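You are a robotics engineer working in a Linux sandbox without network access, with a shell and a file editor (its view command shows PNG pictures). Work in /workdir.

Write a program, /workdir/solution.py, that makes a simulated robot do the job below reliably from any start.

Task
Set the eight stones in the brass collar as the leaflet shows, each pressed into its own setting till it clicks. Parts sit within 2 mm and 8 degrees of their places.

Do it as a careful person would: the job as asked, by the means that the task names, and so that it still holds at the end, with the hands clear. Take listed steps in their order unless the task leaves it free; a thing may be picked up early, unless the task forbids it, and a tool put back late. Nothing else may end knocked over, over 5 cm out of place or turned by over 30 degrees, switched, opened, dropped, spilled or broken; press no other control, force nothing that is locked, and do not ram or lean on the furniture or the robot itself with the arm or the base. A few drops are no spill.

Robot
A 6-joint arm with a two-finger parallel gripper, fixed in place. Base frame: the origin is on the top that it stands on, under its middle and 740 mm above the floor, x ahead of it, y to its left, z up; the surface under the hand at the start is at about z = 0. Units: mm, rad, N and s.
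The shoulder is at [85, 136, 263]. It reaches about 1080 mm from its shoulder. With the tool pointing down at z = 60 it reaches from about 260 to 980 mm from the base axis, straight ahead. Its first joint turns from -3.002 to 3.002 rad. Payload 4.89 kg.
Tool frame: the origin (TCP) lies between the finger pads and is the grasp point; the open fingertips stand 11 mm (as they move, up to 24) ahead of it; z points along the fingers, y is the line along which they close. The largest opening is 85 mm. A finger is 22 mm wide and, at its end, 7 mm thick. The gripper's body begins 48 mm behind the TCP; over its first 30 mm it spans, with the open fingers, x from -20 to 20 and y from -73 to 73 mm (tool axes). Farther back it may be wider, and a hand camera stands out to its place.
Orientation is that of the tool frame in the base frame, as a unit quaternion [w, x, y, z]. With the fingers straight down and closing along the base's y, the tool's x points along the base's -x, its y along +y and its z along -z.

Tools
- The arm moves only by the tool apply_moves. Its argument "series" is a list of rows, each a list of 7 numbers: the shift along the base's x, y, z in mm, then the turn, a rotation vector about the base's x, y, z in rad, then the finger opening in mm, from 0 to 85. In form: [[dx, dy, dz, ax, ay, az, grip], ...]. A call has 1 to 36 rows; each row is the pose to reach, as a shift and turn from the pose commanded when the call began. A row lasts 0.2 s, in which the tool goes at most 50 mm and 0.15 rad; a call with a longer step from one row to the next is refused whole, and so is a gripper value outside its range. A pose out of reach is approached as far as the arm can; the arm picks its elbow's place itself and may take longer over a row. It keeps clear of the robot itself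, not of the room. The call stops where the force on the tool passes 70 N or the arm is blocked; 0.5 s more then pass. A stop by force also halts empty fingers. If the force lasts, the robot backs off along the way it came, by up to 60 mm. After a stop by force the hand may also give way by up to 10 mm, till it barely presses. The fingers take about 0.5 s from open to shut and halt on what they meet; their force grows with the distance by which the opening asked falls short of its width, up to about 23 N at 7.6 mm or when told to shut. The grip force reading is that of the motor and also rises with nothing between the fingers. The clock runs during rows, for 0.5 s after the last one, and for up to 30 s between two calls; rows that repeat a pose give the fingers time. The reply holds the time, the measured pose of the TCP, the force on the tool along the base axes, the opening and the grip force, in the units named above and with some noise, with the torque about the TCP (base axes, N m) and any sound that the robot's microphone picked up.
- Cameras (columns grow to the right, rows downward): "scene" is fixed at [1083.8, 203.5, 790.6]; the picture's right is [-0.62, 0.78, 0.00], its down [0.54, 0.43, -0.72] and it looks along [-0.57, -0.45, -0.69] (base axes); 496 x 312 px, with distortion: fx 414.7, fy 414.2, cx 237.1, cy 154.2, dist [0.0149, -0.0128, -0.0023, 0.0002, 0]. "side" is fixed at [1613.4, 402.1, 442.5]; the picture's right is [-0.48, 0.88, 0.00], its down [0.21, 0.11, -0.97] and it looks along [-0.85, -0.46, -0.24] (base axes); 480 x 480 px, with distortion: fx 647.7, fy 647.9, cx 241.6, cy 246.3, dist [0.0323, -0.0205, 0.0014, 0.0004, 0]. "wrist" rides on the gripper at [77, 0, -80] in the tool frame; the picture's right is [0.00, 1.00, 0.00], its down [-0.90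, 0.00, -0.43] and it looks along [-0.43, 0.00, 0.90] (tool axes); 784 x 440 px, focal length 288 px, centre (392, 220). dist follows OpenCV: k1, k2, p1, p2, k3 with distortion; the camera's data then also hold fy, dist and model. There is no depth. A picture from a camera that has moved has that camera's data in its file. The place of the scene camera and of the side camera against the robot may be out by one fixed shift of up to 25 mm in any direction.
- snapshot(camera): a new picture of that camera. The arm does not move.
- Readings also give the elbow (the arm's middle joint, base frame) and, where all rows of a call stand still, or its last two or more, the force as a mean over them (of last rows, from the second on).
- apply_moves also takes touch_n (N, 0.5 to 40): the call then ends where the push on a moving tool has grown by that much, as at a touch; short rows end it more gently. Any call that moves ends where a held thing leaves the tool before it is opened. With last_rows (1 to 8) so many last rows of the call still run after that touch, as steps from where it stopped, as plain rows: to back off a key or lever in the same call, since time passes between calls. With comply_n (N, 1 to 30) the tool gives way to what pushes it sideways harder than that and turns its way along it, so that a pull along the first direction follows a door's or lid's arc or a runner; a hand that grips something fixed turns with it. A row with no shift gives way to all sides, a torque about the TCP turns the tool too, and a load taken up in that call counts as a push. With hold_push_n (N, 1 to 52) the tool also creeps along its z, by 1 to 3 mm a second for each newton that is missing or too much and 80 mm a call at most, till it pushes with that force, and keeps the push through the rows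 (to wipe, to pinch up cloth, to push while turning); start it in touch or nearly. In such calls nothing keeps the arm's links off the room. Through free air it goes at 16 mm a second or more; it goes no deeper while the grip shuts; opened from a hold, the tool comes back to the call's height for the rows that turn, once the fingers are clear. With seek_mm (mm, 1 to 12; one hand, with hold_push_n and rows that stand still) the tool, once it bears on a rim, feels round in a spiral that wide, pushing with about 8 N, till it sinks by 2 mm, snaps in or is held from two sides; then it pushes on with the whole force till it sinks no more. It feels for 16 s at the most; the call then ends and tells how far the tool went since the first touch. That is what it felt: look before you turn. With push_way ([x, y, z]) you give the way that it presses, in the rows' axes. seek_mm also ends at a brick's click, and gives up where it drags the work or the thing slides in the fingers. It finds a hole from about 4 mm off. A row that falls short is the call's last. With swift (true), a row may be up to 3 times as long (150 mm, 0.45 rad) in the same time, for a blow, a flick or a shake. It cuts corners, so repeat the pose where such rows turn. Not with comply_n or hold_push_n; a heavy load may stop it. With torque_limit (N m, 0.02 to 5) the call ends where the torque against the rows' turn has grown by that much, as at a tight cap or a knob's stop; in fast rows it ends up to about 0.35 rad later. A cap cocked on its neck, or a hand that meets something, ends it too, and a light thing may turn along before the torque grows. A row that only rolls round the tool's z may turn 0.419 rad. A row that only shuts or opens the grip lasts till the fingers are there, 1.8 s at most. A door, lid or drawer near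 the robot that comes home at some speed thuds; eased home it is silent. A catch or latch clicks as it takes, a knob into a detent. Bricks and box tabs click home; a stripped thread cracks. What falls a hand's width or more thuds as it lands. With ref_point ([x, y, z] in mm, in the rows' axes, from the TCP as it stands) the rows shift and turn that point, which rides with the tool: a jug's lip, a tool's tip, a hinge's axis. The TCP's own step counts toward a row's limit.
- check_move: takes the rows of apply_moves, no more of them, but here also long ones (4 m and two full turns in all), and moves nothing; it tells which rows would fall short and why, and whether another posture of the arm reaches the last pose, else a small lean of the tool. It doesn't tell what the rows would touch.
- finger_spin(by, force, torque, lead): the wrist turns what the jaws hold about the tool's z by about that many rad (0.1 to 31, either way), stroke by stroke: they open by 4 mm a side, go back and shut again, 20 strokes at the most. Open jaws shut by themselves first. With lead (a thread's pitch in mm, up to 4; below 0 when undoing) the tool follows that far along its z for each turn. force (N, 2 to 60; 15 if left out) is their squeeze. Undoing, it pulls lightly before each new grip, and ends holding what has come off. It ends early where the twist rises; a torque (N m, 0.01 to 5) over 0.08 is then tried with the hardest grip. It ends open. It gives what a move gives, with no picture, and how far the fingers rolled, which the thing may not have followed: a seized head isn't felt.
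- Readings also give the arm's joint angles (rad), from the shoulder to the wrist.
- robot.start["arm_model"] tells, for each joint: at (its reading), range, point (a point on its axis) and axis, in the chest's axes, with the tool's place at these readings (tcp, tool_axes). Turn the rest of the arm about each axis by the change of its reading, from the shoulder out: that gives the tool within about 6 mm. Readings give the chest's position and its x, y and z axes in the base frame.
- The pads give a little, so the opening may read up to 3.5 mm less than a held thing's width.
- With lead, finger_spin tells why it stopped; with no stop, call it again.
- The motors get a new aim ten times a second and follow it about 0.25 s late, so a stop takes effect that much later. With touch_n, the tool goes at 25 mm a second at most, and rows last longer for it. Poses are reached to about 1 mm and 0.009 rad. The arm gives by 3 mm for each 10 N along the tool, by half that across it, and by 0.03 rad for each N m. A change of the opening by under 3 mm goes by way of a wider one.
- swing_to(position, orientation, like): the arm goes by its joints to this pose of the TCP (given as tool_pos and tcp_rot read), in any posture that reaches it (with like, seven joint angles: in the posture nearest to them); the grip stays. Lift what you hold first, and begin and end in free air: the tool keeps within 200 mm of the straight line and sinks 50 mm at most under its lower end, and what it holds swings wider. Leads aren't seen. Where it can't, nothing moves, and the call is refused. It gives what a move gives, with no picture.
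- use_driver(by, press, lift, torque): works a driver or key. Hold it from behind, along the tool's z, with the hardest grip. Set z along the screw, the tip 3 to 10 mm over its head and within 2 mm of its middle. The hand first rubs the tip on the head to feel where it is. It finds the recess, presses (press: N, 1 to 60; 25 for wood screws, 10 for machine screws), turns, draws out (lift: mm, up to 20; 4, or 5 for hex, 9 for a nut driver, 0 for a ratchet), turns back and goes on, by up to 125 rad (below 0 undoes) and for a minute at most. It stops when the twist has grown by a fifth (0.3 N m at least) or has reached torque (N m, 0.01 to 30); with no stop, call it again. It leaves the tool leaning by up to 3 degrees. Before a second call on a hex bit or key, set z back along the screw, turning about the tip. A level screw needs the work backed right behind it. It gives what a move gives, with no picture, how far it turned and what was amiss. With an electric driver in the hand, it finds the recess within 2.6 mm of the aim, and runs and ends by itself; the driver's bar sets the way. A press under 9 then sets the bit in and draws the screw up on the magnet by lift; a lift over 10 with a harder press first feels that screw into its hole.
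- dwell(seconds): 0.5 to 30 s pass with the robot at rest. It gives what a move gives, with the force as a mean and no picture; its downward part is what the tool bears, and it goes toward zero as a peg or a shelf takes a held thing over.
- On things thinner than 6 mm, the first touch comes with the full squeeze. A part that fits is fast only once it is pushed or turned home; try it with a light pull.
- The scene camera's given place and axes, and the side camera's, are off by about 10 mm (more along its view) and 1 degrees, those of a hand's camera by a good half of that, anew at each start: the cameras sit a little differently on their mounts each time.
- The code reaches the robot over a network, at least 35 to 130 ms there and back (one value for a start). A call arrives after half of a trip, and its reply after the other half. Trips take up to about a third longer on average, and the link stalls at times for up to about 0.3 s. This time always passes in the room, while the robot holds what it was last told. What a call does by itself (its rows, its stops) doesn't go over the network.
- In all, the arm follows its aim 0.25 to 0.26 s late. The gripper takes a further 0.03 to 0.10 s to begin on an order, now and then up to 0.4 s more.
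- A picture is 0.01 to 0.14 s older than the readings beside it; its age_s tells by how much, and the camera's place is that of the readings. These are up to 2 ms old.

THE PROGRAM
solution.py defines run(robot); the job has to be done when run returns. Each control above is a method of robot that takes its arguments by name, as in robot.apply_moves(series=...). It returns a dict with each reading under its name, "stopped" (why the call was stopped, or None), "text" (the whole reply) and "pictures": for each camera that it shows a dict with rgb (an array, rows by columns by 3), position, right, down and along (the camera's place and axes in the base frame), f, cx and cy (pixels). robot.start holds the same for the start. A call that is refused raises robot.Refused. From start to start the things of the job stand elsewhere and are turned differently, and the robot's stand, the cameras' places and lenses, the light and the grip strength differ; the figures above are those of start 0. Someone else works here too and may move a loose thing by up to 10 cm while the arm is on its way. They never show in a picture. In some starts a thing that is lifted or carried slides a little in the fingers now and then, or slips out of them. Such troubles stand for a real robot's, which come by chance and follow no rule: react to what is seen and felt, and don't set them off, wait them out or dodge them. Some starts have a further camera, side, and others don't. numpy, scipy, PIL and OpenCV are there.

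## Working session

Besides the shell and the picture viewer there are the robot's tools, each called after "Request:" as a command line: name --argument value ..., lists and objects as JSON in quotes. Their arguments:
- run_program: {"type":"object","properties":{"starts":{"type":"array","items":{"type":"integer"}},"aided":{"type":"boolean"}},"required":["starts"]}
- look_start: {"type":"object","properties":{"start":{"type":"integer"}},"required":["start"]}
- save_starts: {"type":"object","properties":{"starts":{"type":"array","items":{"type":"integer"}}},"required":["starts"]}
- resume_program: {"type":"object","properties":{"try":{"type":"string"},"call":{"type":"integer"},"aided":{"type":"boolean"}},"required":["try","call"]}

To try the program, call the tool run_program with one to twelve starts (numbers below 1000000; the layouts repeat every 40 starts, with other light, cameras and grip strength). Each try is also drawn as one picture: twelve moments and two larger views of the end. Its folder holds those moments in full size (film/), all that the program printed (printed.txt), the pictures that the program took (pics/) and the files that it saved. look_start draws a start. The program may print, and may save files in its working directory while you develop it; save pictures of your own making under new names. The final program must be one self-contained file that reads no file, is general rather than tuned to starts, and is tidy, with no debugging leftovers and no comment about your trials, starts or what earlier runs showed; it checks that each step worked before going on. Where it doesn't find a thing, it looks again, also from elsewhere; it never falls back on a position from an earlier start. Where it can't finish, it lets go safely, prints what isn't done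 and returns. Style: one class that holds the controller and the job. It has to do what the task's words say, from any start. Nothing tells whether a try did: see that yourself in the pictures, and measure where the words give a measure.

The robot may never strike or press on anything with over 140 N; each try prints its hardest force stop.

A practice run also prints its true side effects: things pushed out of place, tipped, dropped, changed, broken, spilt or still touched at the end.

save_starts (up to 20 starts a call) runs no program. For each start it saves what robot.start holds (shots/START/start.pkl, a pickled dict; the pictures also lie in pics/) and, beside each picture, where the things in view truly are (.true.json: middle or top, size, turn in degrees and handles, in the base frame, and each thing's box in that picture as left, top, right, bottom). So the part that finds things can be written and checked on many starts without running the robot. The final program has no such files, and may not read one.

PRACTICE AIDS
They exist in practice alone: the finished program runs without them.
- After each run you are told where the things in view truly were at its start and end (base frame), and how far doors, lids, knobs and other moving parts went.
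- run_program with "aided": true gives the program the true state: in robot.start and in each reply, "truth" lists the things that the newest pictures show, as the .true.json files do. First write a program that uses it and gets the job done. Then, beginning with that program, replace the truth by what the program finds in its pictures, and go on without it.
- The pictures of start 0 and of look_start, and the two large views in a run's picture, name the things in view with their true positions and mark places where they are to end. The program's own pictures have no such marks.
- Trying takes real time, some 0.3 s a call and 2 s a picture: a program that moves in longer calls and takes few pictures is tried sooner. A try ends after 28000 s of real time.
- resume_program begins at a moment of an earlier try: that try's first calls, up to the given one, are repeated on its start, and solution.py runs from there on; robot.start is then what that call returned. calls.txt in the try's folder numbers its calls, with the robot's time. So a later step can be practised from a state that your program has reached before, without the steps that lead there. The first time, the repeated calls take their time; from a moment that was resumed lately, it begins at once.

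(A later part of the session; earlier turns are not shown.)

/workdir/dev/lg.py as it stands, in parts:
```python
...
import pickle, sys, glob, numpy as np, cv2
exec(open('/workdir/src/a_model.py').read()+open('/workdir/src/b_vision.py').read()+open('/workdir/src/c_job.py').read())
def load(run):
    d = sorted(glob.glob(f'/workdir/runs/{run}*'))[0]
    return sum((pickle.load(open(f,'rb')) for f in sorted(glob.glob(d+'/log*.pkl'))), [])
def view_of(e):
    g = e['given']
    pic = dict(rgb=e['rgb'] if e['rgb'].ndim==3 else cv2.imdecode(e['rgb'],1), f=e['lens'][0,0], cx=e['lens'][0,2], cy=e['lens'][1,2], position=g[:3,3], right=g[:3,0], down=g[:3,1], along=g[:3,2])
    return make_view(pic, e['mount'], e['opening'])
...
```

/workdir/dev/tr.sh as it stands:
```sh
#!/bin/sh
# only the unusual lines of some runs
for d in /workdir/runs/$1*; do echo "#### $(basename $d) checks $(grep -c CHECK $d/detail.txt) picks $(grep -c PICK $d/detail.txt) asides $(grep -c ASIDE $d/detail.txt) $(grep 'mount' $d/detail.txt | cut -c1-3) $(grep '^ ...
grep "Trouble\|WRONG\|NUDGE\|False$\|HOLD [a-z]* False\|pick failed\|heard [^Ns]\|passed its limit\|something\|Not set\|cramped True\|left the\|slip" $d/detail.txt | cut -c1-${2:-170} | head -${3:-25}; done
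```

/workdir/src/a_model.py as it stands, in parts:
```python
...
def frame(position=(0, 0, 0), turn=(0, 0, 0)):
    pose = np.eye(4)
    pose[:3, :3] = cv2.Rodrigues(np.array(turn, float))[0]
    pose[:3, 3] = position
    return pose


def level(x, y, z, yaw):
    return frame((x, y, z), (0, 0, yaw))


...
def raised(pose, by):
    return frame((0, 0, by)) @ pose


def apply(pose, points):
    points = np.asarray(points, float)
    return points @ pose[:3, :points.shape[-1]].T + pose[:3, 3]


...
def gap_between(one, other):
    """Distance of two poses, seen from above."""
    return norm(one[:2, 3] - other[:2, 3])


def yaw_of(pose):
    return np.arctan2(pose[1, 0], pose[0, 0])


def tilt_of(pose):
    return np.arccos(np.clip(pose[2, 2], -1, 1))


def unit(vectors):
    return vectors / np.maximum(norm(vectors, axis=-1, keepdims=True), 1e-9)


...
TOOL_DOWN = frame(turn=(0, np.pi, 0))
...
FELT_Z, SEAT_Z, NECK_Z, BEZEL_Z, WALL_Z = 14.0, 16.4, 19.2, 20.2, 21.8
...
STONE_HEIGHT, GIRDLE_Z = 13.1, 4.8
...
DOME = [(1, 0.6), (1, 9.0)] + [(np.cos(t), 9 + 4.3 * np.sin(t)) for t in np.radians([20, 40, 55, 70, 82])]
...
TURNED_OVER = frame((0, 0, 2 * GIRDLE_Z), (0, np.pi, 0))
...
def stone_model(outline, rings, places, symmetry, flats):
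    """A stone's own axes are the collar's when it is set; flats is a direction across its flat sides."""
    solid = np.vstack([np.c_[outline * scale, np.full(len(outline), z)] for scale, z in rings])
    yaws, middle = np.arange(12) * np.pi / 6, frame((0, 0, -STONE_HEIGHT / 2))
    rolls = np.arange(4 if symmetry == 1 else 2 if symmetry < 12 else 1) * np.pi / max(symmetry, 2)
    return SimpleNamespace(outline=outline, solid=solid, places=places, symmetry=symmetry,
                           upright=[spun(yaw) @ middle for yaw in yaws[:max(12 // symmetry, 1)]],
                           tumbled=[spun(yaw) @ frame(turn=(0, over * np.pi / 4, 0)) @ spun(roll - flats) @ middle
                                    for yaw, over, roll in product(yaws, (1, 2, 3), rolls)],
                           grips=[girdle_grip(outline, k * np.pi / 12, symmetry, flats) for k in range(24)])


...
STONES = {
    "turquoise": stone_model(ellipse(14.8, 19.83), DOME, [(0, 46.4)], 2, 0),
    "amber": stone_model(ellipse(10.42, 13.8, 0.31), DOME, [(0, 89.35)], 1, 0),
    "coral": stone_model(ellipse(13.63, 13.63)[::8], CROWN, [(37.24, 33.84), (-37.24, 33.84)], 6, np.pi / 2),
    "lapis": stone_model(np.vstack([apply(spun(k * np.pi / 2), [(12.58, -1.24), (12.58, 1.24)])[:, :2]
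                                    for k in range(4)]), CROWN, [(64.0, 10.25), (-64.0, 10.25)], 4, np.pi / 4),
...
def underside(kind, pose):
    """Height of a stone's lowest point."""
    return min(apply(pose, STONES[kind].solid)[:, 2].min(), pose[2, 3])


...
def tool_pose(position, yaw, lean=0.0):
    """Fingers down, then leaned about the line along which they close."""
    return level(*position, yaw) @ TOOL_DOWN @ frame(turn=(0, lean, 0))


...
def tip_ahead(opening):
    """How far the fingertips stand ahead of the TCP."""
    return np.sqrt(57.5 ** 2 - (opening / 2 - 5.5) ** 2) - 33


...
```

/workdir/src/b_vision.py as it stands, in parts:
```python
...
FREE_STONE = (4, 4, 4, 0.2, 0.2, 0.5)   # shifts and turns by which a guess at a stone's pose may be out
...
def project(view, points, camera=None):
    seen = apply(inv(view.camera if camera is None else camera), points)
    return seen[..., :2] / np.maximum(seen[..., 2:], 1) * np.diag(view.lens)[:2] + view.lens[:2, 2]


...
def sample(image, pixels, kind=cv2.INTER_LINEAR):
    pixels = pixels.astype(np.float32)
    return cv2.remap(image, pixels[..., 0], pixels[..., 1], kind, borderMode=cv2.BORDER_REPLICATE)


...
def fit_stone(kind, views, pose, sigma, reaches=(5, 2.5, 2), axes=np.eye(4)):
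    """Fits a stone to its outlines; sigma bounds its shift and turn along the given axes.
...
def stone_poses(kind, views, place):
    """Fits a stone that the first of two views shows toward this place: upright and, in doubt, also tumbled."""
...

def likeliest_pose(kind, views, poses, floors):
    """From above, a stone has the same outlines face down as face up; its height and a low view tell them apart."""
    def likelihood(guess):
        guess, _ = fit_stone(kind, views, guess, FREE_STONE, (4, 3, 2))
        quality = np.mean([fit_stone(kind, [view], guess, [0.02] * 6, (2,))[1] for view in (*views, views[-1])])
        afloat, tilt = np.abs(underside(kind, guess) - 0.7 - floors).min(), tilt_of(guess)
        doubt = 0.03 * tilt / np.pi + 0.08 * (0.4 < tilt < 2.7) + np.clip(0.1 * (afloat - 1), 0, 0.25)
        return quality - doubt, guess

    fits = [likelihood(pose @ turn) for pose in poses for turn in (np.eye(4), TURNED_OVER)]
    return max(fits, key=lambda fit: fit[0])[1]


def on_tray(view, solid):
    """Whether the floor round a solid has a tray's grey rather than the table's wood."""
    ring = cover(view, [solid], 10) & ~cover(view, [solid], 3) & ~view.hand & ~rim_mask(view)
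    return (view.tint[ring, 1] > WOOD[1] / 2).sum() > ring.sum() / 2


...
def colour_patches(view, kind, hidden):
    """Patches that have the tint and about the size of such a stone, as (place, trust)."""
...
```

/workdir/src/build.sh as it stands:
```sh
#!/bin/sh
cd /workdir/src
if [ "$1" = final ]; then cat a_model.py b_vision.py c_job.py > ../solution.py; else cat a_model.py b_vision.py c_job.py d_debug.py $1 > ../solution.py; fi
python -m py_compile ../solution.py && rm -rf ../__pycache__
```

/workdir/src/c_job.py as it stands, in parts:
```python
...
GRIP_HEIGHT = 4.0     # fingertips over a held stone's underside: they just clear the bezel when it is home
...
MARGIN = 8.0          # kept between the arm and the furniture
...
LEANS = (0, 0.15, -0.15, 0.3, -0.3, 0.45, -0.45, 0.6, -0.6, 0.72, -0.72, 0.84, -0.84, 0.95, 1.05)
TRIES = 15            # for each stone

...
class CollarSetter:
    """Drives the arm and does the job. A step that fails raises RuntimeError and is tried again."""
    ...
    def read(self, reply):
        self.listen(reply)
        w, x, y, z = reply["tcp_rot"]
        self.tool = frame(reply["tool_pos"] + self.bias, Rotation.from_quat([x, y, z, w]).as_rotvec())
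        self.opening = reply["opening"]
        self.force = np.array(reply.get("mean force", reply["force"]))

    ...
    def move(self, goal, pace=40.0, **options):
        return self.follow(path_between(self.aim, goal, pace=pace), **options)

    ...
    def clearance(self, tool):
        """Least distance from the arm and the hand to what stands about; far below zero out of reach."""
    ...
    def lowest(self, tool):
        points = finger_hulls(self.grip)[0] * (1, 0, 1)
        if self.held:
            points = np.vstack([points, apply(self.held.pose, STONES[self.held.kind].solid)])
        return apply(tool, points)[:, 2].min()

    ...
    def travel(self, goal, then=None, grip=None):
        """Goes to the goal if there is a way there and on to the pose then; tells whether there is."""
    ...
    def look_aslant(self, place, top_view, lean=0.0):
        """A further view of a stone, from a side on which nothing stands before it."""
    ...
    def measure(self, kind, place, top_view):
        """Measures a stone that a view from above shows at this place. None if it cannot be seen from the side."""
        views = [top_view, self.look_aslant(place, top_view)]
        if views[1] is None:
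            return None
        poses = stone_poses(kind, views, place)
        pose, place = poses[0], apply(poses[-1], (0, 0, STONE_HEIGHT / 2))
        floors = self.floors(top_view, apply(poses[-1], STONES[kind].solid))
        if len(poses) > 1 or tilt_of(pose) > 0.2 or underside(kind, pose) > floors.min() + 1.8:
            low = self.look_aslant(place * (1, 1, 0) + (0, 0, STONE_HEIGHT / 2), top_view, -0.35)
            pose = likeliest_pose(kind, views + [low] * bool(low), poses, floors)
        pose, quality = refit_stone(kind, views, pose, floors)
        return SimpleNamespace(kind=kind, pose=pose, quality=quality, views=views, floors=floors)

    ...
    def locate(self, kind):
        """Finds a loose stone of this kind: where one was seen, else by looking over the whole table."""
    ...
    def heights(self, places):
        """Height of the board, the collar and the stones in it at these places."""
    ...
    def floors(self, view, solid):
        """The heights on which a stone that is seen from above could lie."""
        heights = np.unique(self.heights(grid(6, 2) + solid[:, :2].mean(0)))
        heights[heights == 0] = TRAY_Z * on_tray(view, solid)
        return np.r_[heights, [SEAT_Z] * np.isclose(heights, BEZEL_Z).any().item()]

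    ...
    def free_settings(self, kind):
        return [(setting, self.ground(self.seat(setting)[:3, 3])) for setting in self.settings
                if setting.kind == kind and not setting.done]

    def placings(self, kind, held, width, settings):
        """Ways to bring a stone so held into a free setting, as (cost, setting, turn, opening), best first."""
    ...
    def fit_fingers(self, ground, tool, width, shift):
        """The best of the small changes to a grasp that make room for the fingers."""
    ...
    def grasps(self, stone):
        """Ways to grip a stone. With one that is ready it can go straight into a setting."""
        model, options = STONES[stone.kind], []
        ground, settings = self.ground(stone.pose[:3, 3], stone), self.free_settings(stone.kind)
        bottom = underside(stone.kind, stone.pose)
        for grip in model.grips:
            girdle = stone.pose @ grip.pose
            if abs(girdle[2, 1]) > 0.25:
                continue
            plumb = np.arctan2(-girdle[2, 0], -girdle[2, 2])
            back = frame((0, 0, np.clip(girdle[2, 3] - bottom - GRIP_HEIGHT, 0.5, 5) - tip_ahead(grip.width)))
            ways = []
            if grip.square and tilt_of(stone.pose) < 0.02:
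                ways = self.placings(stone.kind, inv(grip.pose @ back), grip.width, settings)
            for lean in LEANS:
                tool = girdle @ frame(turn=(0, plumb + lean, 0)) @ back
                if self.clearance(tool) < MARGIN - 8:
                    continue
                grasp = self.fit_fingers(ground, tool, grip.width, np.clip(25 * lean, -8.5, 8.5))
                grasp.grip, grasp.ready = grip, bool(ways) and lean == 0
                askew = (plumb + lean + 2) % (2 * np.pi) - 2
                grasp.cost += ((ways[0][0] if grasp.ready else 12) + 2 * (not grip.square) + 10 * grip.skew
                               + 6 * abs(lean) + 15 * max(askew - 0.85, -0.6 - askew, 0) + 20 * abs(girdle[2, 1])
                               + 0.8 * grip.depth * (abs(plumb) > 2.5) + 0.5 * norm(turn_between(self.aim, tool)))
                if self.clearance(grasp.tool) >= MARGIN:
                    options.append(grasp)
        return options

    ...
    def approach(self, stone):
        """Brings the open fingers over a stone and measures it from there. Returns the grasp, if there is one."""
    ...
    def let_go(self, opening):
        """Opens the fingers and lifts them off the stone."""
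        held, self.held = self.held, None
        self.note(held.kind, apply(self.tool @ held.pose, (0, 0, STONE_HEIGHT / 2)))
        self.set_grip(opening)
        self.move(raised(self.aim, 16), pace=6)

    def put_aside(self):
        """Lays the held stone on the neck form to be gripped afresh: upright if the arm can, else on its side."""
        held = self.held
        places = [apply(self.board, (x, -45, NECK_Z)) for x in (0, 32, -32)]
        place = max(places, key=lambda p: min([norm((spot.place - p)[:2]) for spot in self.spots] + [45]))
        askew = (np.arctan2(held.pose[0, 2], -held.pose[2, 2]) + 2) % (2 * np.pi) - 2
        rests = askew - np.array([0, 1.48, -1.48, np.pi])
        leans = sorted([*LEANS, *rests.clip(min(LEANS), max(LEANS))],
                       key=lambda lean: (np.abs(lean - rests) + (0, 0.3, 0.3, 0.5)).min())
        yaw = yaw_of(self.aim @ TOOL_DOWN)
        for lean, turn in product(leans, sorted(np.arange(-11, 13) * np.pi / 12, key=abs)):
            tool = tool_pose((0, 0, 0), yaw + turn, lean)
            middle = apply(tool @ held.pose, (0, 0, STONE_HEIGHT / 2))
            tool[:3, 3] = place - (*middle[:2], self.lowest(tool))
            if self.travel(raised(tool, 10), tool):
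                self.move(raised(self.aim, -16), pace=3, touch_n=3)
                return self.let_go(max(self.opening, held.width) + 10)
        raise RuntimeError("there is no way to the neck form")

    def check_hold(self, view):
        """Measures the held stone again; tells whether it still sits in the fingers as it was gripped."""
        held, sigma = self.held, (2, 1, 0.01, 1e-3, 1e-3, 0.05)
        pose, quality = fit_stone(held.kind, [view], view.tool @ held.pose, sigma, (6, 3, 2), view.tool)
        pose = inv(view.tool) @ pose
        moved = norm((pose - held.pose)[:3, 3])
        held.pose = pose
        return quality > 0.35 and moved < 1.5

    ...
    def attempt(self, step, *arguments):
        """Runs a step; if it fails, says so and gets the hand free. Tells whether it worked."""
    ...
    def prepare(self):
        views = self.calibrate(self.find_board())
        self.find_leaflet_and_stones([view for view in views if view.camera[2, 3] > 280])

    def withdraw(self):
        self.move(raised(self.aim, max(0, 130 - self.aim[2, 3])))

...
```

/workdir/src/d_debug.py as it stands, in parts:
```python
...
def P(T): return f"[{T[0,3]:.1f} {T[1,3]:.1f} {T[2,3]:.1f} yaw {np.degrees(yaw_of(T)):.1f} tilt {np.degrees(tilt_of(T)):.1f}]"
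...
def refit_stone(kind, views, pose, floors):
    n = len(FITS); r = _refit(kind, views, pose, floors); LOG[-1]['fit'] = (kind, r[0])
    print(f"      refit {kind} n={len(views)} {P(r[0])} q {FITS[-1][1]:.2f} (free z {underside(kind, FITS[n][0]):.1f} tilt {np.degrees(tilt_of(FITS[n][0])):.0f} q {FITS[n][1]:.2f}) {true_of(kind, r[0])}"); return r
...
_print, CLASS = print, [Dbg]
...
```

```bash
cd /workdir; python - <<'E'
p='src/b_vision.py'; s=open(p).read()
old=s[s.index("def likeliest_pose("):s.index("def on_tray(")]
new='''def underside_edge(kind, view, pose):
    """By how much the light falls, within two pixels, from the flat underside of a face-down stone to its side."""
    rim, side = (project(view, apply(pose @ frame((0, 0, z)), STONES[kind].outline)) for z in (0.3, 5))
    normals = unit(np.roll(rim, -1, 0) - np.roll(rim, 1, 0))[:, ::-1] * (1, -1)
    normals *= np.sign(((rim - rim.mean(0)) * normals).sum(1))[:, None]
    near = (normals * unit(side - rim)).sum(1) > 0.6
    if not near.any():
        return 0.0
    light = sample(view.light, rim[near, None] + normals[near, None] * np.arange(-3.5, 4.1, 0.5)[:, None])
    return np.median(light[:, :-4] - light[:, 4:], 0).max()


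def likeliest_pose(kind, views, poses, floors):
    """Face down, a stone has much the same outlines as face up, but they lie higher and a dome's edge is sharper."""
    def likelihood(guess):
        guess, _ = fit_stone(kind, views, guess, FREE_STONE, (4, 3, 2))
        quality = np.mean([fit_stone(kind, [view], guess, [0.02] * 6, (2,))[1] for view in views])
        afloat, tilt = np.abs(underside(kind, guess) - 0.3 - floors).min(), tilt_of(guess)
        doubt = 0.08 * (0.4 < tilt < 2.7) + np.clip(0.1 * (afloat - 1), 0, 0.25)
        if tilt > 2.7 and STONES[kind].domed:
            doubt += np.clip(0.36 - np.mean([underside_edge(kind, view, guess) for view in views[1:]]), -0.15, 0.15)
        return quality - doubt, guess

    fits = [likelihood(pose @ turn) for pose in poses for turn in (np.eye(4), TURNED_OVER)]
    return max(fits, key=lambda fit: fit[0])[1]


'''
open(p,'w').write(s.replace(old,new))
p='src/a_model.py'; s=open(p).read()
s=s.replace("places=places, symmetry=symmetry,\n","places=places, symmetry=symmetry, domed=rings is DOME,\n")
open(p,'w').write(s)
E
cat > dev/v4.py <<'E'
exec(open('/workdir/dev/lg.py').read())
import sys
S=pickle.load(open('/workdir/dev/set.pkl','rb'))[int(sys.argv[1])::2]
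res=[]
for run,i,kind,old,t,es in S:
    if not (t['tilt']<8 or t['tilt']>170): continue
    views=[view_of(e) for e in es]
    down=t['tilt']>90 or (kind=='lapis' and run.startswith('018') and tilt_of(old)>2)
    c=np.array(t['centre']); ps=colour_patches(views[0],kind,views[0].hand)
    if not ps: continue
    place=min((p for p,_ in ps),key=lambda p:norm(p-c))
    poses=stone_poses(kind,views[:2],place); me=SimpleNamespace(collar=es[0]['collar'],settings=[]); me.heights=lambda p: CollarSetter.heights(me,p); floors=CollarSetter.floors(me,views[0],apply(poses[-1],STONES[kind].solid))
    for n in range(2,len(views)+1):
        H=[]
        for pose in poses:
            for turn in (np.eye(4),TURNED_OVER):
                g,_=fit_stone(kind,views[:n],pose@turn,FREE_STONE,(4,3,2))
                q=[fit_stone(kind,[v],g,[0.02]*6,(2,))[1] for v in views[:n]]
                d=underside(kind,g)-floors
                H.append(dict(tilt=tilt_of(g),q=q,z=d[np.abs(d).argmin()],edge=[underside_edge(kind,v,g) for v in views[1:n]]))
        res.append((run,i,kind,down,n,H))
pickle.dump(res,open(f'/workdir/dev/hyp{sys.argv[1]}.pkl','wb'))
E
export OMP_NUM_THREADS=1; (python dev/v4.py 0 & python dev/v4.py 1; wait)
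cat > dev/v5.py <<'E'
import pickle,numpy as np,collections
np.set_printoptions(suppress=True, precision=2, linewidth=220)
R=sum((pickle.load(open(f'/workdir/dev/hyp{k}.pkl','rb')) for k in (0,1)),[])
def L(kind,h,z0=0.3):
    t=h['tilt']; d=0.08*(0.4<t<2.7)+np.clip(0.1*(abs(h['z']-z0)-1),0,0.25)
    if t>2.7 and kind in('amber','jade','turquoise'): d+=np.clip(0.36-np.mean(h['edge']),-0.15,0.15)
    return np.mean(h['q'])-d
G=collections.defaultdict(list)
for run,i,kind,down,n,H in R:
    up=max([h for h in H if h['tilt']<0.4],key=lambda h:L(kind,h),default=None); dn=max([h for h in H if h['tilt']>2.7],key=lambda h:L(kind,h),default=None)
    if up and dn: G[kind,n,down].append((L(kind,dn)-L(kind,up),np.mean(dn['q'])-np.mean(up['q']),up['z'],dn['z'],run,i))
for k in sorted(G):
    a=np.array([g[:4] for g in G[k]]); P=lambda j: np.percentile(a[:,j],[0,10,50,90,100])
    print(k,len(a),'wrong',int(((a[:,0]>0)!=k[2]).sum()),'margin',P(0),'dq',P(1),'z up',P(2),'z dn',P(3))
E
python dev/v5.py
```

```text
('amber', 2, False) 71 wrong 0 margin [-0.42 -0.4  -0.34 -0.25 -0.05] dq [-0.07 -0.03  0.    0.02  0.13] z up [-1.45 -0.33  0.32  1.12  2.05] z dn [-5.97 -3.84 -3.06 -2.07 -1.12]
('amber', 2, True) 96 wrong 0 margin [0.11 0.18 0.28 0.38 0.43] dq [-0.02  0.    0.03  0.07  0.1 ] z up [1.05 1.75 2.46 3.33 3.73] z dn [-1.61 -1.12 -0.51  0.41  0.79]
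('amber', 3, False) 13 wrong 0 margin [-0.46 -0.39 -0.28 -0.22 -0.18] dq [-0.07 -0.06 -0.01  0.04  0.06] z up [-0.83 -0.26  0.19  1.03  1.14] z dn [-3.32 -3.24 -2.71 -1.85  0.25]
('amber', 3, True) 72 wrong 0 margin [0.13 0.21 0.3  0.36 0.4 ] dq [-0.03  0.    0.04  0.07  0.11] z up [1.33 1.83 2.48 2.87 3.15] z dn [-1.13 -0.77 -0.27  0.27  0.49]
('coral', 2, False) 42 wrong 0 margin [-0.26 -0.25 -0.24 -0.18 -0.04] dq [-0.01 -0.01  0.    0.01  0.01] z up [-1.28 -0.5   0.27  1.3   2.01] z dn [-5.41 -4.46 -3.69 -2.55 -1.85]
('coral', 2, True) 3 wrong 0 margin [0.08 0.09 0.14 0.21 0.23] dq [-0.01 -0.01 -0.01  0.01  0.02] z up [2.17 2.32 2.94 3.32 3.42] z dn [-0.87 -0.8  -0.51 -0.43 -0.41]
('coral', 3, False) 12 wrong 0 margin [-0.34 -0.33 -0.26 -0.22 -0.2 ] dq [-0.1  -0.09 -0.06  0.02  0.04] z up [-0.17 -0.11  0.77  1.2   1.23] z dn [-4.11 -4.   -3.13 -2.54 -2.52]
('coral', 3, True) 3 wrong 0 margin [0.09 0.12 0.25 0.27 0.28] dq [-0.01 -0.    0.01  0.03  0.04] z up [2.25 2.53 3.64 3.71 3.73] z dn [-0.37 -0.27  0.15  0.35  0.4 ]
('jade', 2, False) 77 wrong 0 margin [-0.46 -0.39 -0.34 -0.2  -0.1 ] dq [-0.1  -0.02  0.    0.01  0.02] z up [-0.69 -0.22  0.88  1.4   1.68] z dn [-3.92 -3.05 -2.62 -1.64 -1.36]
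('jade', 3, False) 12 wrong 0 margin [-0.42 -0.38 -0.24 -0.21 -0.2 ] dq [-0.1  -0.07 -0.03  0.04  0.04] z up [-0.5   0.04  0.35  0.9   1.  ] z dn [-3.1  -2.7  -2.03 -1.69 -1.62]
('lapis', 2, False) 51 wrong 2 margin [-0.31 -0.26 -0.23 -0.07  0.06] dq [-0.07 -0.04  0.    0.01  0.09] z up [-1.17 -0.26  0.65  1.84  2.4 ] z dn [-6.02 -4.24 -3.09 -1.76 -1.11]
('lapis', 2, True) 2 wrong 0 margin [0.18 0.18 0.19 0.19 0.19] dq [-0.07 -0.07 -0.06 -0.06 -0.06] z up [3.83 3.86 3.98 4.1  4.13] z dn [0.59 0.62 0.74 0.86 0.89]
('lapis', 3, False) 19 wrong 0 margin [-0.39 -0.34 -0.26 -0.15 -0.1 ] dq [-0.21 -0.14 -0.1  -0.02  0.07] z up [-1.02 -0.52  0.85  1.39  1.47] z dn [-4.24 -3.63 -2.38 -1.51 -1.36]
('lapis', 3, True) 2 wrong 0 margin [0.16 0.17 0.23 0.29 0.3 ] dq [0.02 0.02 0.04 0.05 0.05] z up [2.71 2.83 3.32 3.81 3.94] z dn [0.4  0.45 0.68 0.9  0.96]
('turquoise', 2, False) 26 wrong 0 margin [-0.42 -0.4  -0.33 -0.2  -0.19] dq [-0.02 -0.01  0.    0.01  0.02] z up [-1.85 -0.29  0.16  0.88  1.22] z dn [-4.02 -3.83 -3.44 -2.83 -2.48]
('turquoise', 2, True) 3 wrong 0 margin [0.36 0.36 0.38 0.39 0.39] dq [-0.02 -0.01 -0.01 -0.    0.  ] z up [3.37 3.47 3.87 3.9  3.9 ] z dn [-0.14 -0.04  0.35  0.38  0.38]
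('turquoise', 3, False) 11 wrong 0 margin [-0.43 -0.36 -0.31 -0.26 -0.26] dq [-0.09 -0.05 -0.04 -0.    0.01] z up [-1.85  0.23  0.49  0.87  1.12] z dn [-3.96 -3.33 -2.95 -2.58 -2.33]
('turquoise', 3, True) 3 wrong 0 margin [0.33 0.34 0.35 0.38 0.38] dq [-0.03 -0.02  0.    0.    0.  ] z up [3.14 3.23 3.56 3.61 3.63] z dn [-0.09 -0.03  0.19  0.27  0.28]
```

```bash
cd /workdir; python - <<'E'
p='src/c_job.py'; s=open(p).read()
old=s[s.index("        pose, place = poses[0], apply(poses[-1]"):s.index("        pose, quality = refit_stone(kind, views, pose, floors)\n        return SimpleNamespace(kind=kind, pose=pose")]
new='''        floors = self.floors(top_view, apply(poses[-1], STONES[kind].solid))
        pose = likeliest_pose(kind, views, poses, floors)
        if len(poses) > 1 or tilt_of(pose) > 0.2:
            low = self.look_aslant(np.r_[apply(pose, (0, 0, GIRDLE_Z))[:2], STONE_HEIGHT / 2], top_view, -0.35)
            pose = likeliest_pose(kind, views + [low] * bool(low), poses, floors)
'''
s=s.replace(old,new)
old=s[s.index("            back = frame((0, 0, np.clip(girdle[2, 3]"):s.index("                grasp.grip, grasp.ready =")]
new='''            height = girdle[2, 3] - bottom
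            depth = np.clip(height - GRIP_HEIGHT, 0.5, 2.8)
            back = frame((0, 0, depth - tip_ahead(grip.width)))
            ready = grip.square and tilt_of(stone.pose) < 0.02
            ways = self.placings(stone.kind, inv(grip.pose @ back), grip.width, settings) if ready else []
            for lean in LEANS:
                tool = girdle @ frame(turn=(0, plumb + lean, 0)) @ back
                if self.clearance(tool) < MARGIN - 8:
                    continue
                # Leaning fingers take the stone near their lower corner, so that this stays off the floor.
                corner = (height - 1.6 - depth * np.cos(lean)) / max(abs(np.sin(lean)), 0.01)
                grasp = self.fit_fingers(ground, tool, grip.width, np.sign(lean) * np.clip(11 - corner, 0, 8.5))
'''
s=s.replace(old,new)
s=s.replace("askew = (plumb + lean + 2) % (2 * np.pi) - 2\n","askew = (plumb + lean + np.pi) % (2 * np.pi) - np.pi\n")
old=s[s.index("    def put_aside(self):"):s.index("    def check_hold(")]
new='''    def layings(self, lean, holds):
        """Poses in which the leaning tool lays its stone on the neck form; first those that allow one of the holds."""
        held, options = self.held, []
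        for (x, y), turn in product(NECK_PLACES, np.arange(-11, 13) * np.pi / 12):
            place = apply(self.board, (x, y, NECK_Z))
            tool = tool_pose((0, 0, 0), yaw_of(self.aim @ TOOL_DOWN) + turn, lean)
            middle = apply(tool @ held.pose, (0, 0, STONE_HEIGHT / 2))
            tool[:3, 3] = place - (*middle[:2], self.lowest(tool))
            lying = level(*place, yaw_of(tool @ held.pose))
            awkward = not any(self.clearance(lying @ hold) > MARGIN + 5 for hold in holds)
            taken = any(norm((spot.place - place)[:2]) < 35 for spot in self.spots)
            options.append((20 * taken + 10 * awkward + abs(turn - 0.5) + np.hypot(x, y - NECK_PLACES[0][1]) / 20, tool))
        return [tool for _, tool in sorted(options, key=lambda option: option[0])]

    def put_aside(self):
        """Lays the held stone on the neck form to be gripped afresh: upright if the arm can, else on its side."""
        held, settings = self.held, self.free_settings(self.held.kind)
        holds = [(grip.pose @ frame((0, 0, GIRDLE_Z - GRIP_HEIGHT - tip_ahead(grip.width))), grip.width)
                 for grip in STONES[held.kind].grips if grip.square]
        holds = [hold for hold, width in holds if self.placings(held.kind, inv(hold), width, settings)]
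        rests = np.arctan2(held.pose[0, 2], -held.pose[2, 2]) - np.arange(-2, 3) * np.pi / 2
        for lean in sorted([*LEANS, *rests.clip(min(LEANS), max(LEANS))],
                           key=lambda lean: (np.abs(lean - rests) + (0.5, 0.3, 0, 0.3, 0.5)).min()):
            for tool in self.layings(lean, holds if abs(lean - rests[2]) < 0.8 else []):
                if self.travel(raised(tool, 10), raised(tool, -3)):
                    self.move(raised(self.aim, -13), pace=2.5, touch_n=3)
                    return self.let_go(max(self.opening, held.width) + 12)
        raise RuntimeError("there is no way to the neck form")

'''
s=s.replace(old,new)
s=s.replace("TRIES = 15 ","NECK_PLACES = [(0, -35), (0, -12), (30, -25), (-30, -25)]\nTRIES = 15 ")
open(p,'w').write(s)
E
cat > dev/v6.py <<'E'
exec(open('/workdir/dev/lg.py').read())
import time
for run in ('021_start4','021_start18','021_start85','021_start37'):
    e=load(run)[-1]
    c=CollarSetter.__new__(CollarSetter); c.board,c.collar,c.leaflet,c.leaflet_half=e['board'],e['collar'],e['leaflet'],215; c.held=None
    print(run, (inv(c.board)@c.leaflet)[:2,3])
    for x,y in [(0,-45)]+NECK_PLACES:
        print((x,y),[int(max(c.clearance(tool_pose(apply(c.board,(x,y,NECK_Z+28)),yaw_of(c.board)+k*np.pi/6)),-99)) for k in range(12)])
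    print('amber seat',[int(max(c.clearance(tool_pose(apply(c.board,(0,89,45)),yaw_of(c.board)+k*np.pi/6)),-99)) for k in range(12)])
E
python dev/v6.py
```

```text
021_start4 [ -56. -190.]
(0, -45) [7, 7, 7, 7, 7, 7, 7, 7, 7, 7, 7, 7]
(0, -35) [11, 11, 11, 11, 11, 11, 11, 11, 11, 11, 11, 11]
(0, -12) [21, 21, 21, 21, 21, 21, 21, 21, 21, 21, 21, 21]
(30, -25) [19, 19, 19, 19, 19, 19, 19, 19, 19, 19, 19, 19]
(-30, -25) [14, 14, 14, 14, 14, 14, 14, 14, 14, 14, 14, 14]
amber seat [31, 31, 31, 31, 31, 31, -99, 31, 31, 31, 31, 31]
021_start18 [  16. -222.]
(0, -45) [7, 7, 7, 7, 7, 7, 7, 7, 7, 7, 7, 7]
(0, -35) [11, 11, 11, 11, 11, 11, 11, 11, 11, 11, 11, 11]
(0, -12) [21, 21, 21, 21, 21, 21, 21, 21, 21, 21, 21, 21]
(30, -25) [19, 19, 19, 19, 19, 19, 19, 19, 19, 19, 19, 19]
(-30, -25) [14, 14, 14, 14, 14, 14, 14, 14, 14, 14, 14, 14]
amber seat [31, 31, 31, 31, 31, 31, -99, 31, 31, 31, 31, 31]
021_start85 [  88. -202.]
(0, -45) [33, 33, 33, 33, -99, 33, 33, 33, 33, 33, 33, 33]
(0, -35) [33, 33, 33, 33, 33, 33, 33, 33, 33, 33, 33, 33]
(0, -12) [33, 33, 33, 33, 33, 33, 33, 33, 33, 33, 33, 33]
(30, -25) [33, 33, 33, 33, 33, 33, 33, 33, 33, 33, 33, 33]
(-30, -25) [33, 33, 33, 33, -99, 33, 33, 33, 33, 33, 33, 33]
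amber seat [31, 31, 31, 31, 31, -99, 31, 31, 31, 31, 31, 31]
021_start37 [ 104. -210.]
(0, -45) [28, 28, 28, 28, 28, 28, 28, 28, 28, 28, 28, 28]
(0, -35) [32, 32, 32, 32, 32, 32, -99, 32, 32, 32, 32, 32]
(0, -12) [33, 33, 33, 33, 33, 33, -99, 33, 33, 33, 33, 33]
(30, -25) [33, 33, 33, 33, 33, 33, -99, 33, 33, 33, 33, 33]
(-30, -25) [33, 33, 33, 33, 33, 33, -99, 33, 33, 33, 33, 33]
amber seat [31, 31, 31, 31, 31, 31, -99, 31, 31, 31, 31, 31]
```

```bash
cd /workdir; cat > dev/x_flip.py <<'E'

class Flip(Dbg):
    """turns stones face down on the neck form, and counts the steps that the job's own logic takes to right them"""
    invert = False
    def twin(self, s): return SimpleNamespace(**{**vars(s), 'pose': s.pose @ frame((0, 0, 13.1), (0, np.pi, 0))}) if self.invert else s
    def grasps(self, s): return super().grasps(self.twin(s))
    def pick(self, s, g): return super().pick(self.twin(s), g)
    def step(self, kind, want_down):
        s = self.locate(kind)
        t = min((t for t in self.truth if kind in t['name']), key=lambda t: norm(t['centre'] - s.pose[:3, 3]))
        self.trace.append(f"{np.degrees(tilt_of(s.pose)):.0f}" + (f"(true {t['tilt']})" if abs(t['tilt'] - np.degrees(tilt_of(s.pose))) > 25 else ''))
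        near = gap_between(s.pose, self.board) < 110
        if near and (tilt_of(s.pose) > 2.8 if want_down else tilt_of(s.pose) < 0.1):
            self.reached = True; return
        self.invert = want_down and near
        try: self.pick(s, self.approach(s))
        finally: self.invert = False
        self.put_aside()
        self.spots = [p for p in self.spots if p.kind != kind or p is self.spots[-1]]
    def run(self):
        self.prepare()
        for kind, rounds in PLAN:
            for k in range(rounds):
                for down in (True, False):
                    self.reached, self.trace = False, []
                    for _ in range(8):
                        print('== FLIP', kind, k, down)
                        if not self.attempt(self.step, kind, down): self.trace.append('!')
                        if self.reached: break
                    _print(kind, 'down' if down else '  UP', *self.trace)
            for _ in range(4):
                if not any(s.done for s in self.settings if s.kind == kind): self.attempt(self.set_stone, kind)
        self.withdraw()
CLASS[0] = Flip
PLAN = [('turquoise', 2), ('amber', 5), ('coral', 1), ('lapis', 1), ('jade', 4)]
E
sh src/build.sh ../dev/x_flip.py
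```

```text
(no output)
```

Request:
run_program --starts '[47,18]' --aided true

```text
start 47: the program ran to its end; ended at 2585 s after 2778 calls; force stops 0; side effects: none; picture: runs/027_start47/film.png
truly, at the start (base frame, mm): oval turquoise stone middle [571.0, -316.0, 7.0], turned -45.0 degrees; teardrop amber stone middle [248.0, -232.0, 7.0], turned -128.0 degrees; six-sided coral stone middle [467.0, -126.0, 7.0], turned 82.0 degrees; six-sided coral stone middle [625.0, -524.0, 11.0], turned 105.0 degrees; square lapis stone middle [566.0, -691.0, 7.0], turned 138.0 degrees; square lapis stone middle [334.0, -170.0, 7.0], turned -88.0 degrees; round jade stone middle [493.0, -415.0, 7.0], turned -111.0 degrees; round jade stone middle [271.0, -162.0, 11.0], turned 171.0 degrees; leaflet middle [237.0, -512.0, 133.0], turned 140.0 degrees; brass collar middle [387.0, -320.0, 17.0], turned 135.0 degrees; stone tray middle [580.0, -499.0, 5.0], turned 133.0 degrees
truly, at the end (base frame, mm): oval turquoise stone middle [420.0, -286.0, 23.0], turned -46.0 degrees; teardrop amber stone middle [451.0, -255.0, 23.0], turned 136.0 degrees; six-sided coral stone middle [438.0, -321.0, 23.0], turned 134.0 degrees; six-sided coral stone middle [625.0, -524.0, 11.0], turned 105.0 degrees; square lapis stone middle [566.0, -691.0, 7.0], turned 138.0 degrees; square lapis stone middle [350.0, -266.0, 23.0], turned -44.0 degrees; round jade stone middle [493.0, -415.0, 7.0], turned -111.0 degrees; round jade stone middle [428.0, -385.0, 23.0], turned 30.0 degrees; brass collar middle [388.0, -319.0, 17.0], turned 135.0 degrees; leaflet middle [237.0, -512.0, 133.0], turned 140.0 degrees; stone tray middle [580.0, -499.0, 5.0],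 turned 133.0 degrees; stone tray middle [263.0, -73.0, 5.0], turned 137.0 degrees
turquoise down 0 0 93 179
turquoise   UP 179 87 0
turquoise down 0 93 179
turquoise   UP 179 88 0
amber down 0 0 94 179
amber   UP 179 89 0
amber down 0 95 136 178
amber   UP 177 88 0
amber down 0 94 177
amber   UP 177 87 0
amber down 0 95 178
amber   UP 177 86 0
amber down 0 87 ! 95 178
amber   UP 176 88 0
coral down 0 0 92 177
coral   UP 178 89 0
lapis down 0 0 93 177
lapis   UP 178 89 0
jade down 0 ! 0 0 178
jade   UP 178 134 89 0
jade down 0 96 84 95 175
jade   UP 175 95 0
jade down 0 97 178
jade   UP 178 83 0
jade down 0 97 87 93 130 173
jade   UP 176 172 176 88 0
END t 2585.2 clicks 5 looks 391

start 18: the program ran to its end; ended at 3117 s after 2895 calls; force stops 0; side effects: none; picture: runs/027_start18/film.png
truly, at the start (base frame, mm): oval turquoise stone middle [-20.0, -824.0, 11.0], turned 8.0 degrees; teardrop amber stone middle [-12.0, -277.0, 7.0], turned 88.0 degrees; six-sided coral stone middle [281.0, -387.0, 7.0], turned -123.0 degrees; six-sided coral stone middle [188.0, -825.0, 7.0], turned 173.0 degrees; square lapis stone middle [164.0, -669.0, 7.0], turned 126.0 degrees; square lapis stone middle [112.0, -343.0, 7.0], turned -123.0 degrees; round jade stone middle [302.0, -541.0, 7.0], turned -58.0 degrees; round jade stone middle [162.0, -358.0, 7.0], turned 168.0 degrees; brass collar middle [98.0, -500.0, 17.0], turned 90.0 degrees; stone tray middle [36.0, -792.0, 5.0], turned 90.0 degrees
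truly, at the end (base frame, mm): oval turquoise stone middle [145.0, -500.0, 23.0], turned -90.0 degrees; teardrop amber stone middle [188.0, -500.0, 23.0], turned 92.0 degrees; six-sided coral stone middle [133.0, -537.0, 23.0], turned 30.0 degrees; six-sided coral stone middle [188.0, -825.0, 7.0], turned 173.0 degrees; square lapis stone middle [109.0, -436.0, 23.0], turned 90.0 degrees; square lapis stone middle [112.0, -343.0, 7.0], turned -123.0 degrees; round jade stone middle [302.0, -541.0, 7.0], turned -58.0 degrees; round jade stone middle [80.0, -575.0, 23.0], turned -111.0 degrees; brass collar middle [99.0, -500.0, 17.0], turned 90.0 degrees; stone tray middle [36.0, -792.0, 5.0], turned 90.0 degrees; leaflet middle [-218.0, -515.0, 133.0], turned 87.0 degrees; stone tray middle [110.0, -240.0, 5.0], turned 90.0 degrees
turquoise down 0 0 92 178
turquoise   UP 179 88 87 0
turquoise down 0 90 179
turquoise   UP 178 88 87 0
amber down 0 0 89 176
amber   UP 177 89 0
amber down 0 89 90 177
amber   UP 177 88 ! 179 88 89 0
amber down 0 93 95 93 94 96 96 90
amber   UP 177 88 0
amber down 0 88 177
amber   UP 177 89 0
amber down 0 89 179
amber   UP 176 90 0
coral down 0 0 90 178
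coral   UP 178 90 0
lapis down 0 0 90 171
lapis   UP 178 91 0
jade down 0 0 92 172
jade   UP 176 93 0
jade down 0 177
jade   UP 175 85 87 0
jade down 0 177
jade   UP 174 173 88 85 0
jade down 0 0 87 ! 177
jade   UP 174 87 86 0
END t 3116.8 clicks 5 looks 396
```

```bash
cd /workdir; for d in runs/027*; do cat $d/printed.txt | cut -c1-170; grep SHORT $d/detail.txt | cut -c1-400 | head -3; done; sh dev/tr.sh 027
```

```text
turquoise down 0 0 92 178
turquoise   UP 179 88 87 0
turquoise down 0 90 179
turquoise   UP 178 88 87 0
amber down 0 0 89 176
amber   UP 177 89 0
amber down 0 89 90 177
amber   UP 177 88 ! 179 88 89 0
amber down 0 93 95 93 94 96 96 90
amber   UP 177 88 0
amber down 0 88 177
amber   UP 177 89 0
amber down 0 89 179
amber   UP 176 90 0
coral down 0 0 90 178
coral   UP 178 90 0
lapis down 0 0 90 171
lapis   UP 178 91 0
jade down 0 0 92 172
jade   UP 176 93 0
jade down 0 177
jade   UP 175 85 87 0
jade down 0 177
jade   UP 174 173 88 85 0
jade down 0 0 87 ! 177
jade   UP 174 87 86 0
END t 3116.8 clicks 5 looks 396
turquoise down 0 0 93 179
turquoise   UP 179 87 0
turquoise down 0 93 179
turquoise   UP 179 88 0
amber down 0 0 94 179
amber   UP 179 89 0
amber down 0 95 136 178
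amber   UP 177 88 0
amber down 0 94 177
amber   UP 177 87 0
amber down 0 95 178
amber   UP 177 86 0
amber down 0 87 ! 95 178
amber   UP 176 88 0
coral down 0 0 92 177
coral   UP 178 89 0
lapis down 0 0 93 177
lapis   UP 178 89 0
jade down 0 ! 0 0 178
jade   UP 178 134 89 0
jade down 0 96 84 95 175
jade   UP 175 95 0
jade down 0 97 178
jade   UP 178 83 0
jade down 0 97 87 93 130 173
jade   UP 176 172 176 88 0
END t 2585.2 clicks 5 looks 391
#### 027_start18 checks 7 picks 76 asides 72 10  ] 215.0 [
      refit turquoise n=2 [-26.0 -821.8 12.7 yaw 87.8 tilt 115.9] q 0.38 (free z -9.0 tilt 116 q 0.38) | err [-83.1  -0.6  -1.2] tilt 0 WRONG
== FLIP turquoise 0 False
== FLIP turquoise 0 False
== FLIP turquoise 0 False
== FLIP turquoise 0 False
== FLIP turquoise 1 False
== FLIP turquoise 1 False
== FLIP turquoise 1 False
== FLIP turquoise 1 False
== FLIP amber 0 False
== FLIP amber 0 False
== FLIP amber 0 False
== FLIP amber 1 False
== FLIP amber 1 False
      refit amber n=3 [62.2 -492.5 29.9 yaw 149.9 tilt 88.2] q 0.04 (free z 20.0 tilt 88 q 0.04) | err [-5.6 19.6  4.1] tilt 180 WRONG
Trouble: the amber stone is no longer where it was
== FLIP amber 1 False
== FLIP amber 1 False
== FLIP amber 1 False
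== FLIP amber 1 False
== FLIP amber 2 False
== FLIP amber 2 False
== FLIP amber 2 False
== FLIP amber 3 False
== FLIP amber 3 False
#### 027_start47 checks 7 picks 73 asides 66 10  ] 215.0 [
== FLIP turquoise 0 False
== FLIP turquoise 0 False
== FLIP turquoise 0 False
== FLIP turquoise 1 False
== FLIP turquoise 1 False
== FLIP turquoise 1 False
== FLIP amber 0 False
== FLIP amber 0 False
== FLIP amber 0 False
== FLIP amber 1 False
== FLIP amber 1 False
== FLIP amber 1 False
== FLIP amber 2 False
== FLIP amber 2 False
== FLIP amber 2 False
== FLIP amber 3 False
== FLIP amber 3 False
== FLIP amber 3 False
Trouble: the amber stone is no longer where it was
== FLIP amber 4 False
== FLIP amber 4 False
== FLIP amber 4 False
      HOLD amber False moved [ 2.06 -0.18 -0.  ] turn 0.9 q 0.85
== FLIP coral 0 False
== FLIP coral 0 False
```

```bash
cd /workdir; sh src/build.sh; sed -i 's/\\|False\$\\|/\\|-> False$\\|SHORT\\|/' dev/tr.sh; cat dev/tr.sh
```

```text
#!/bin/sh
# only the unusual lines of some runs
for d in /workdir/runs/$1*; do echo "#### $(basename $d) checks $(grep -c CHECK $d/detail.txt) picks $(grep -c PICK $d/detail.txt) asides $(grep -c ASIDE $d/detail.txt) $(grep 'mount' $d/detail.txt | cut -c1-3) $(grep '^leaflet' $d/detail.txt | grep -o '\] [0-9.]* \[')"
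grep "Trouble\|WRONG\|NUDGE\|-> False$\|SHORT\|HOLD [a-z]* False\|pick failed\|heard [^Ns]\|passed its limit\|something\|Not set\|cramped True\|left the\|slip" $d/detail.txt | cut -c1-${2:-170} | head -${3:-25}; done
```

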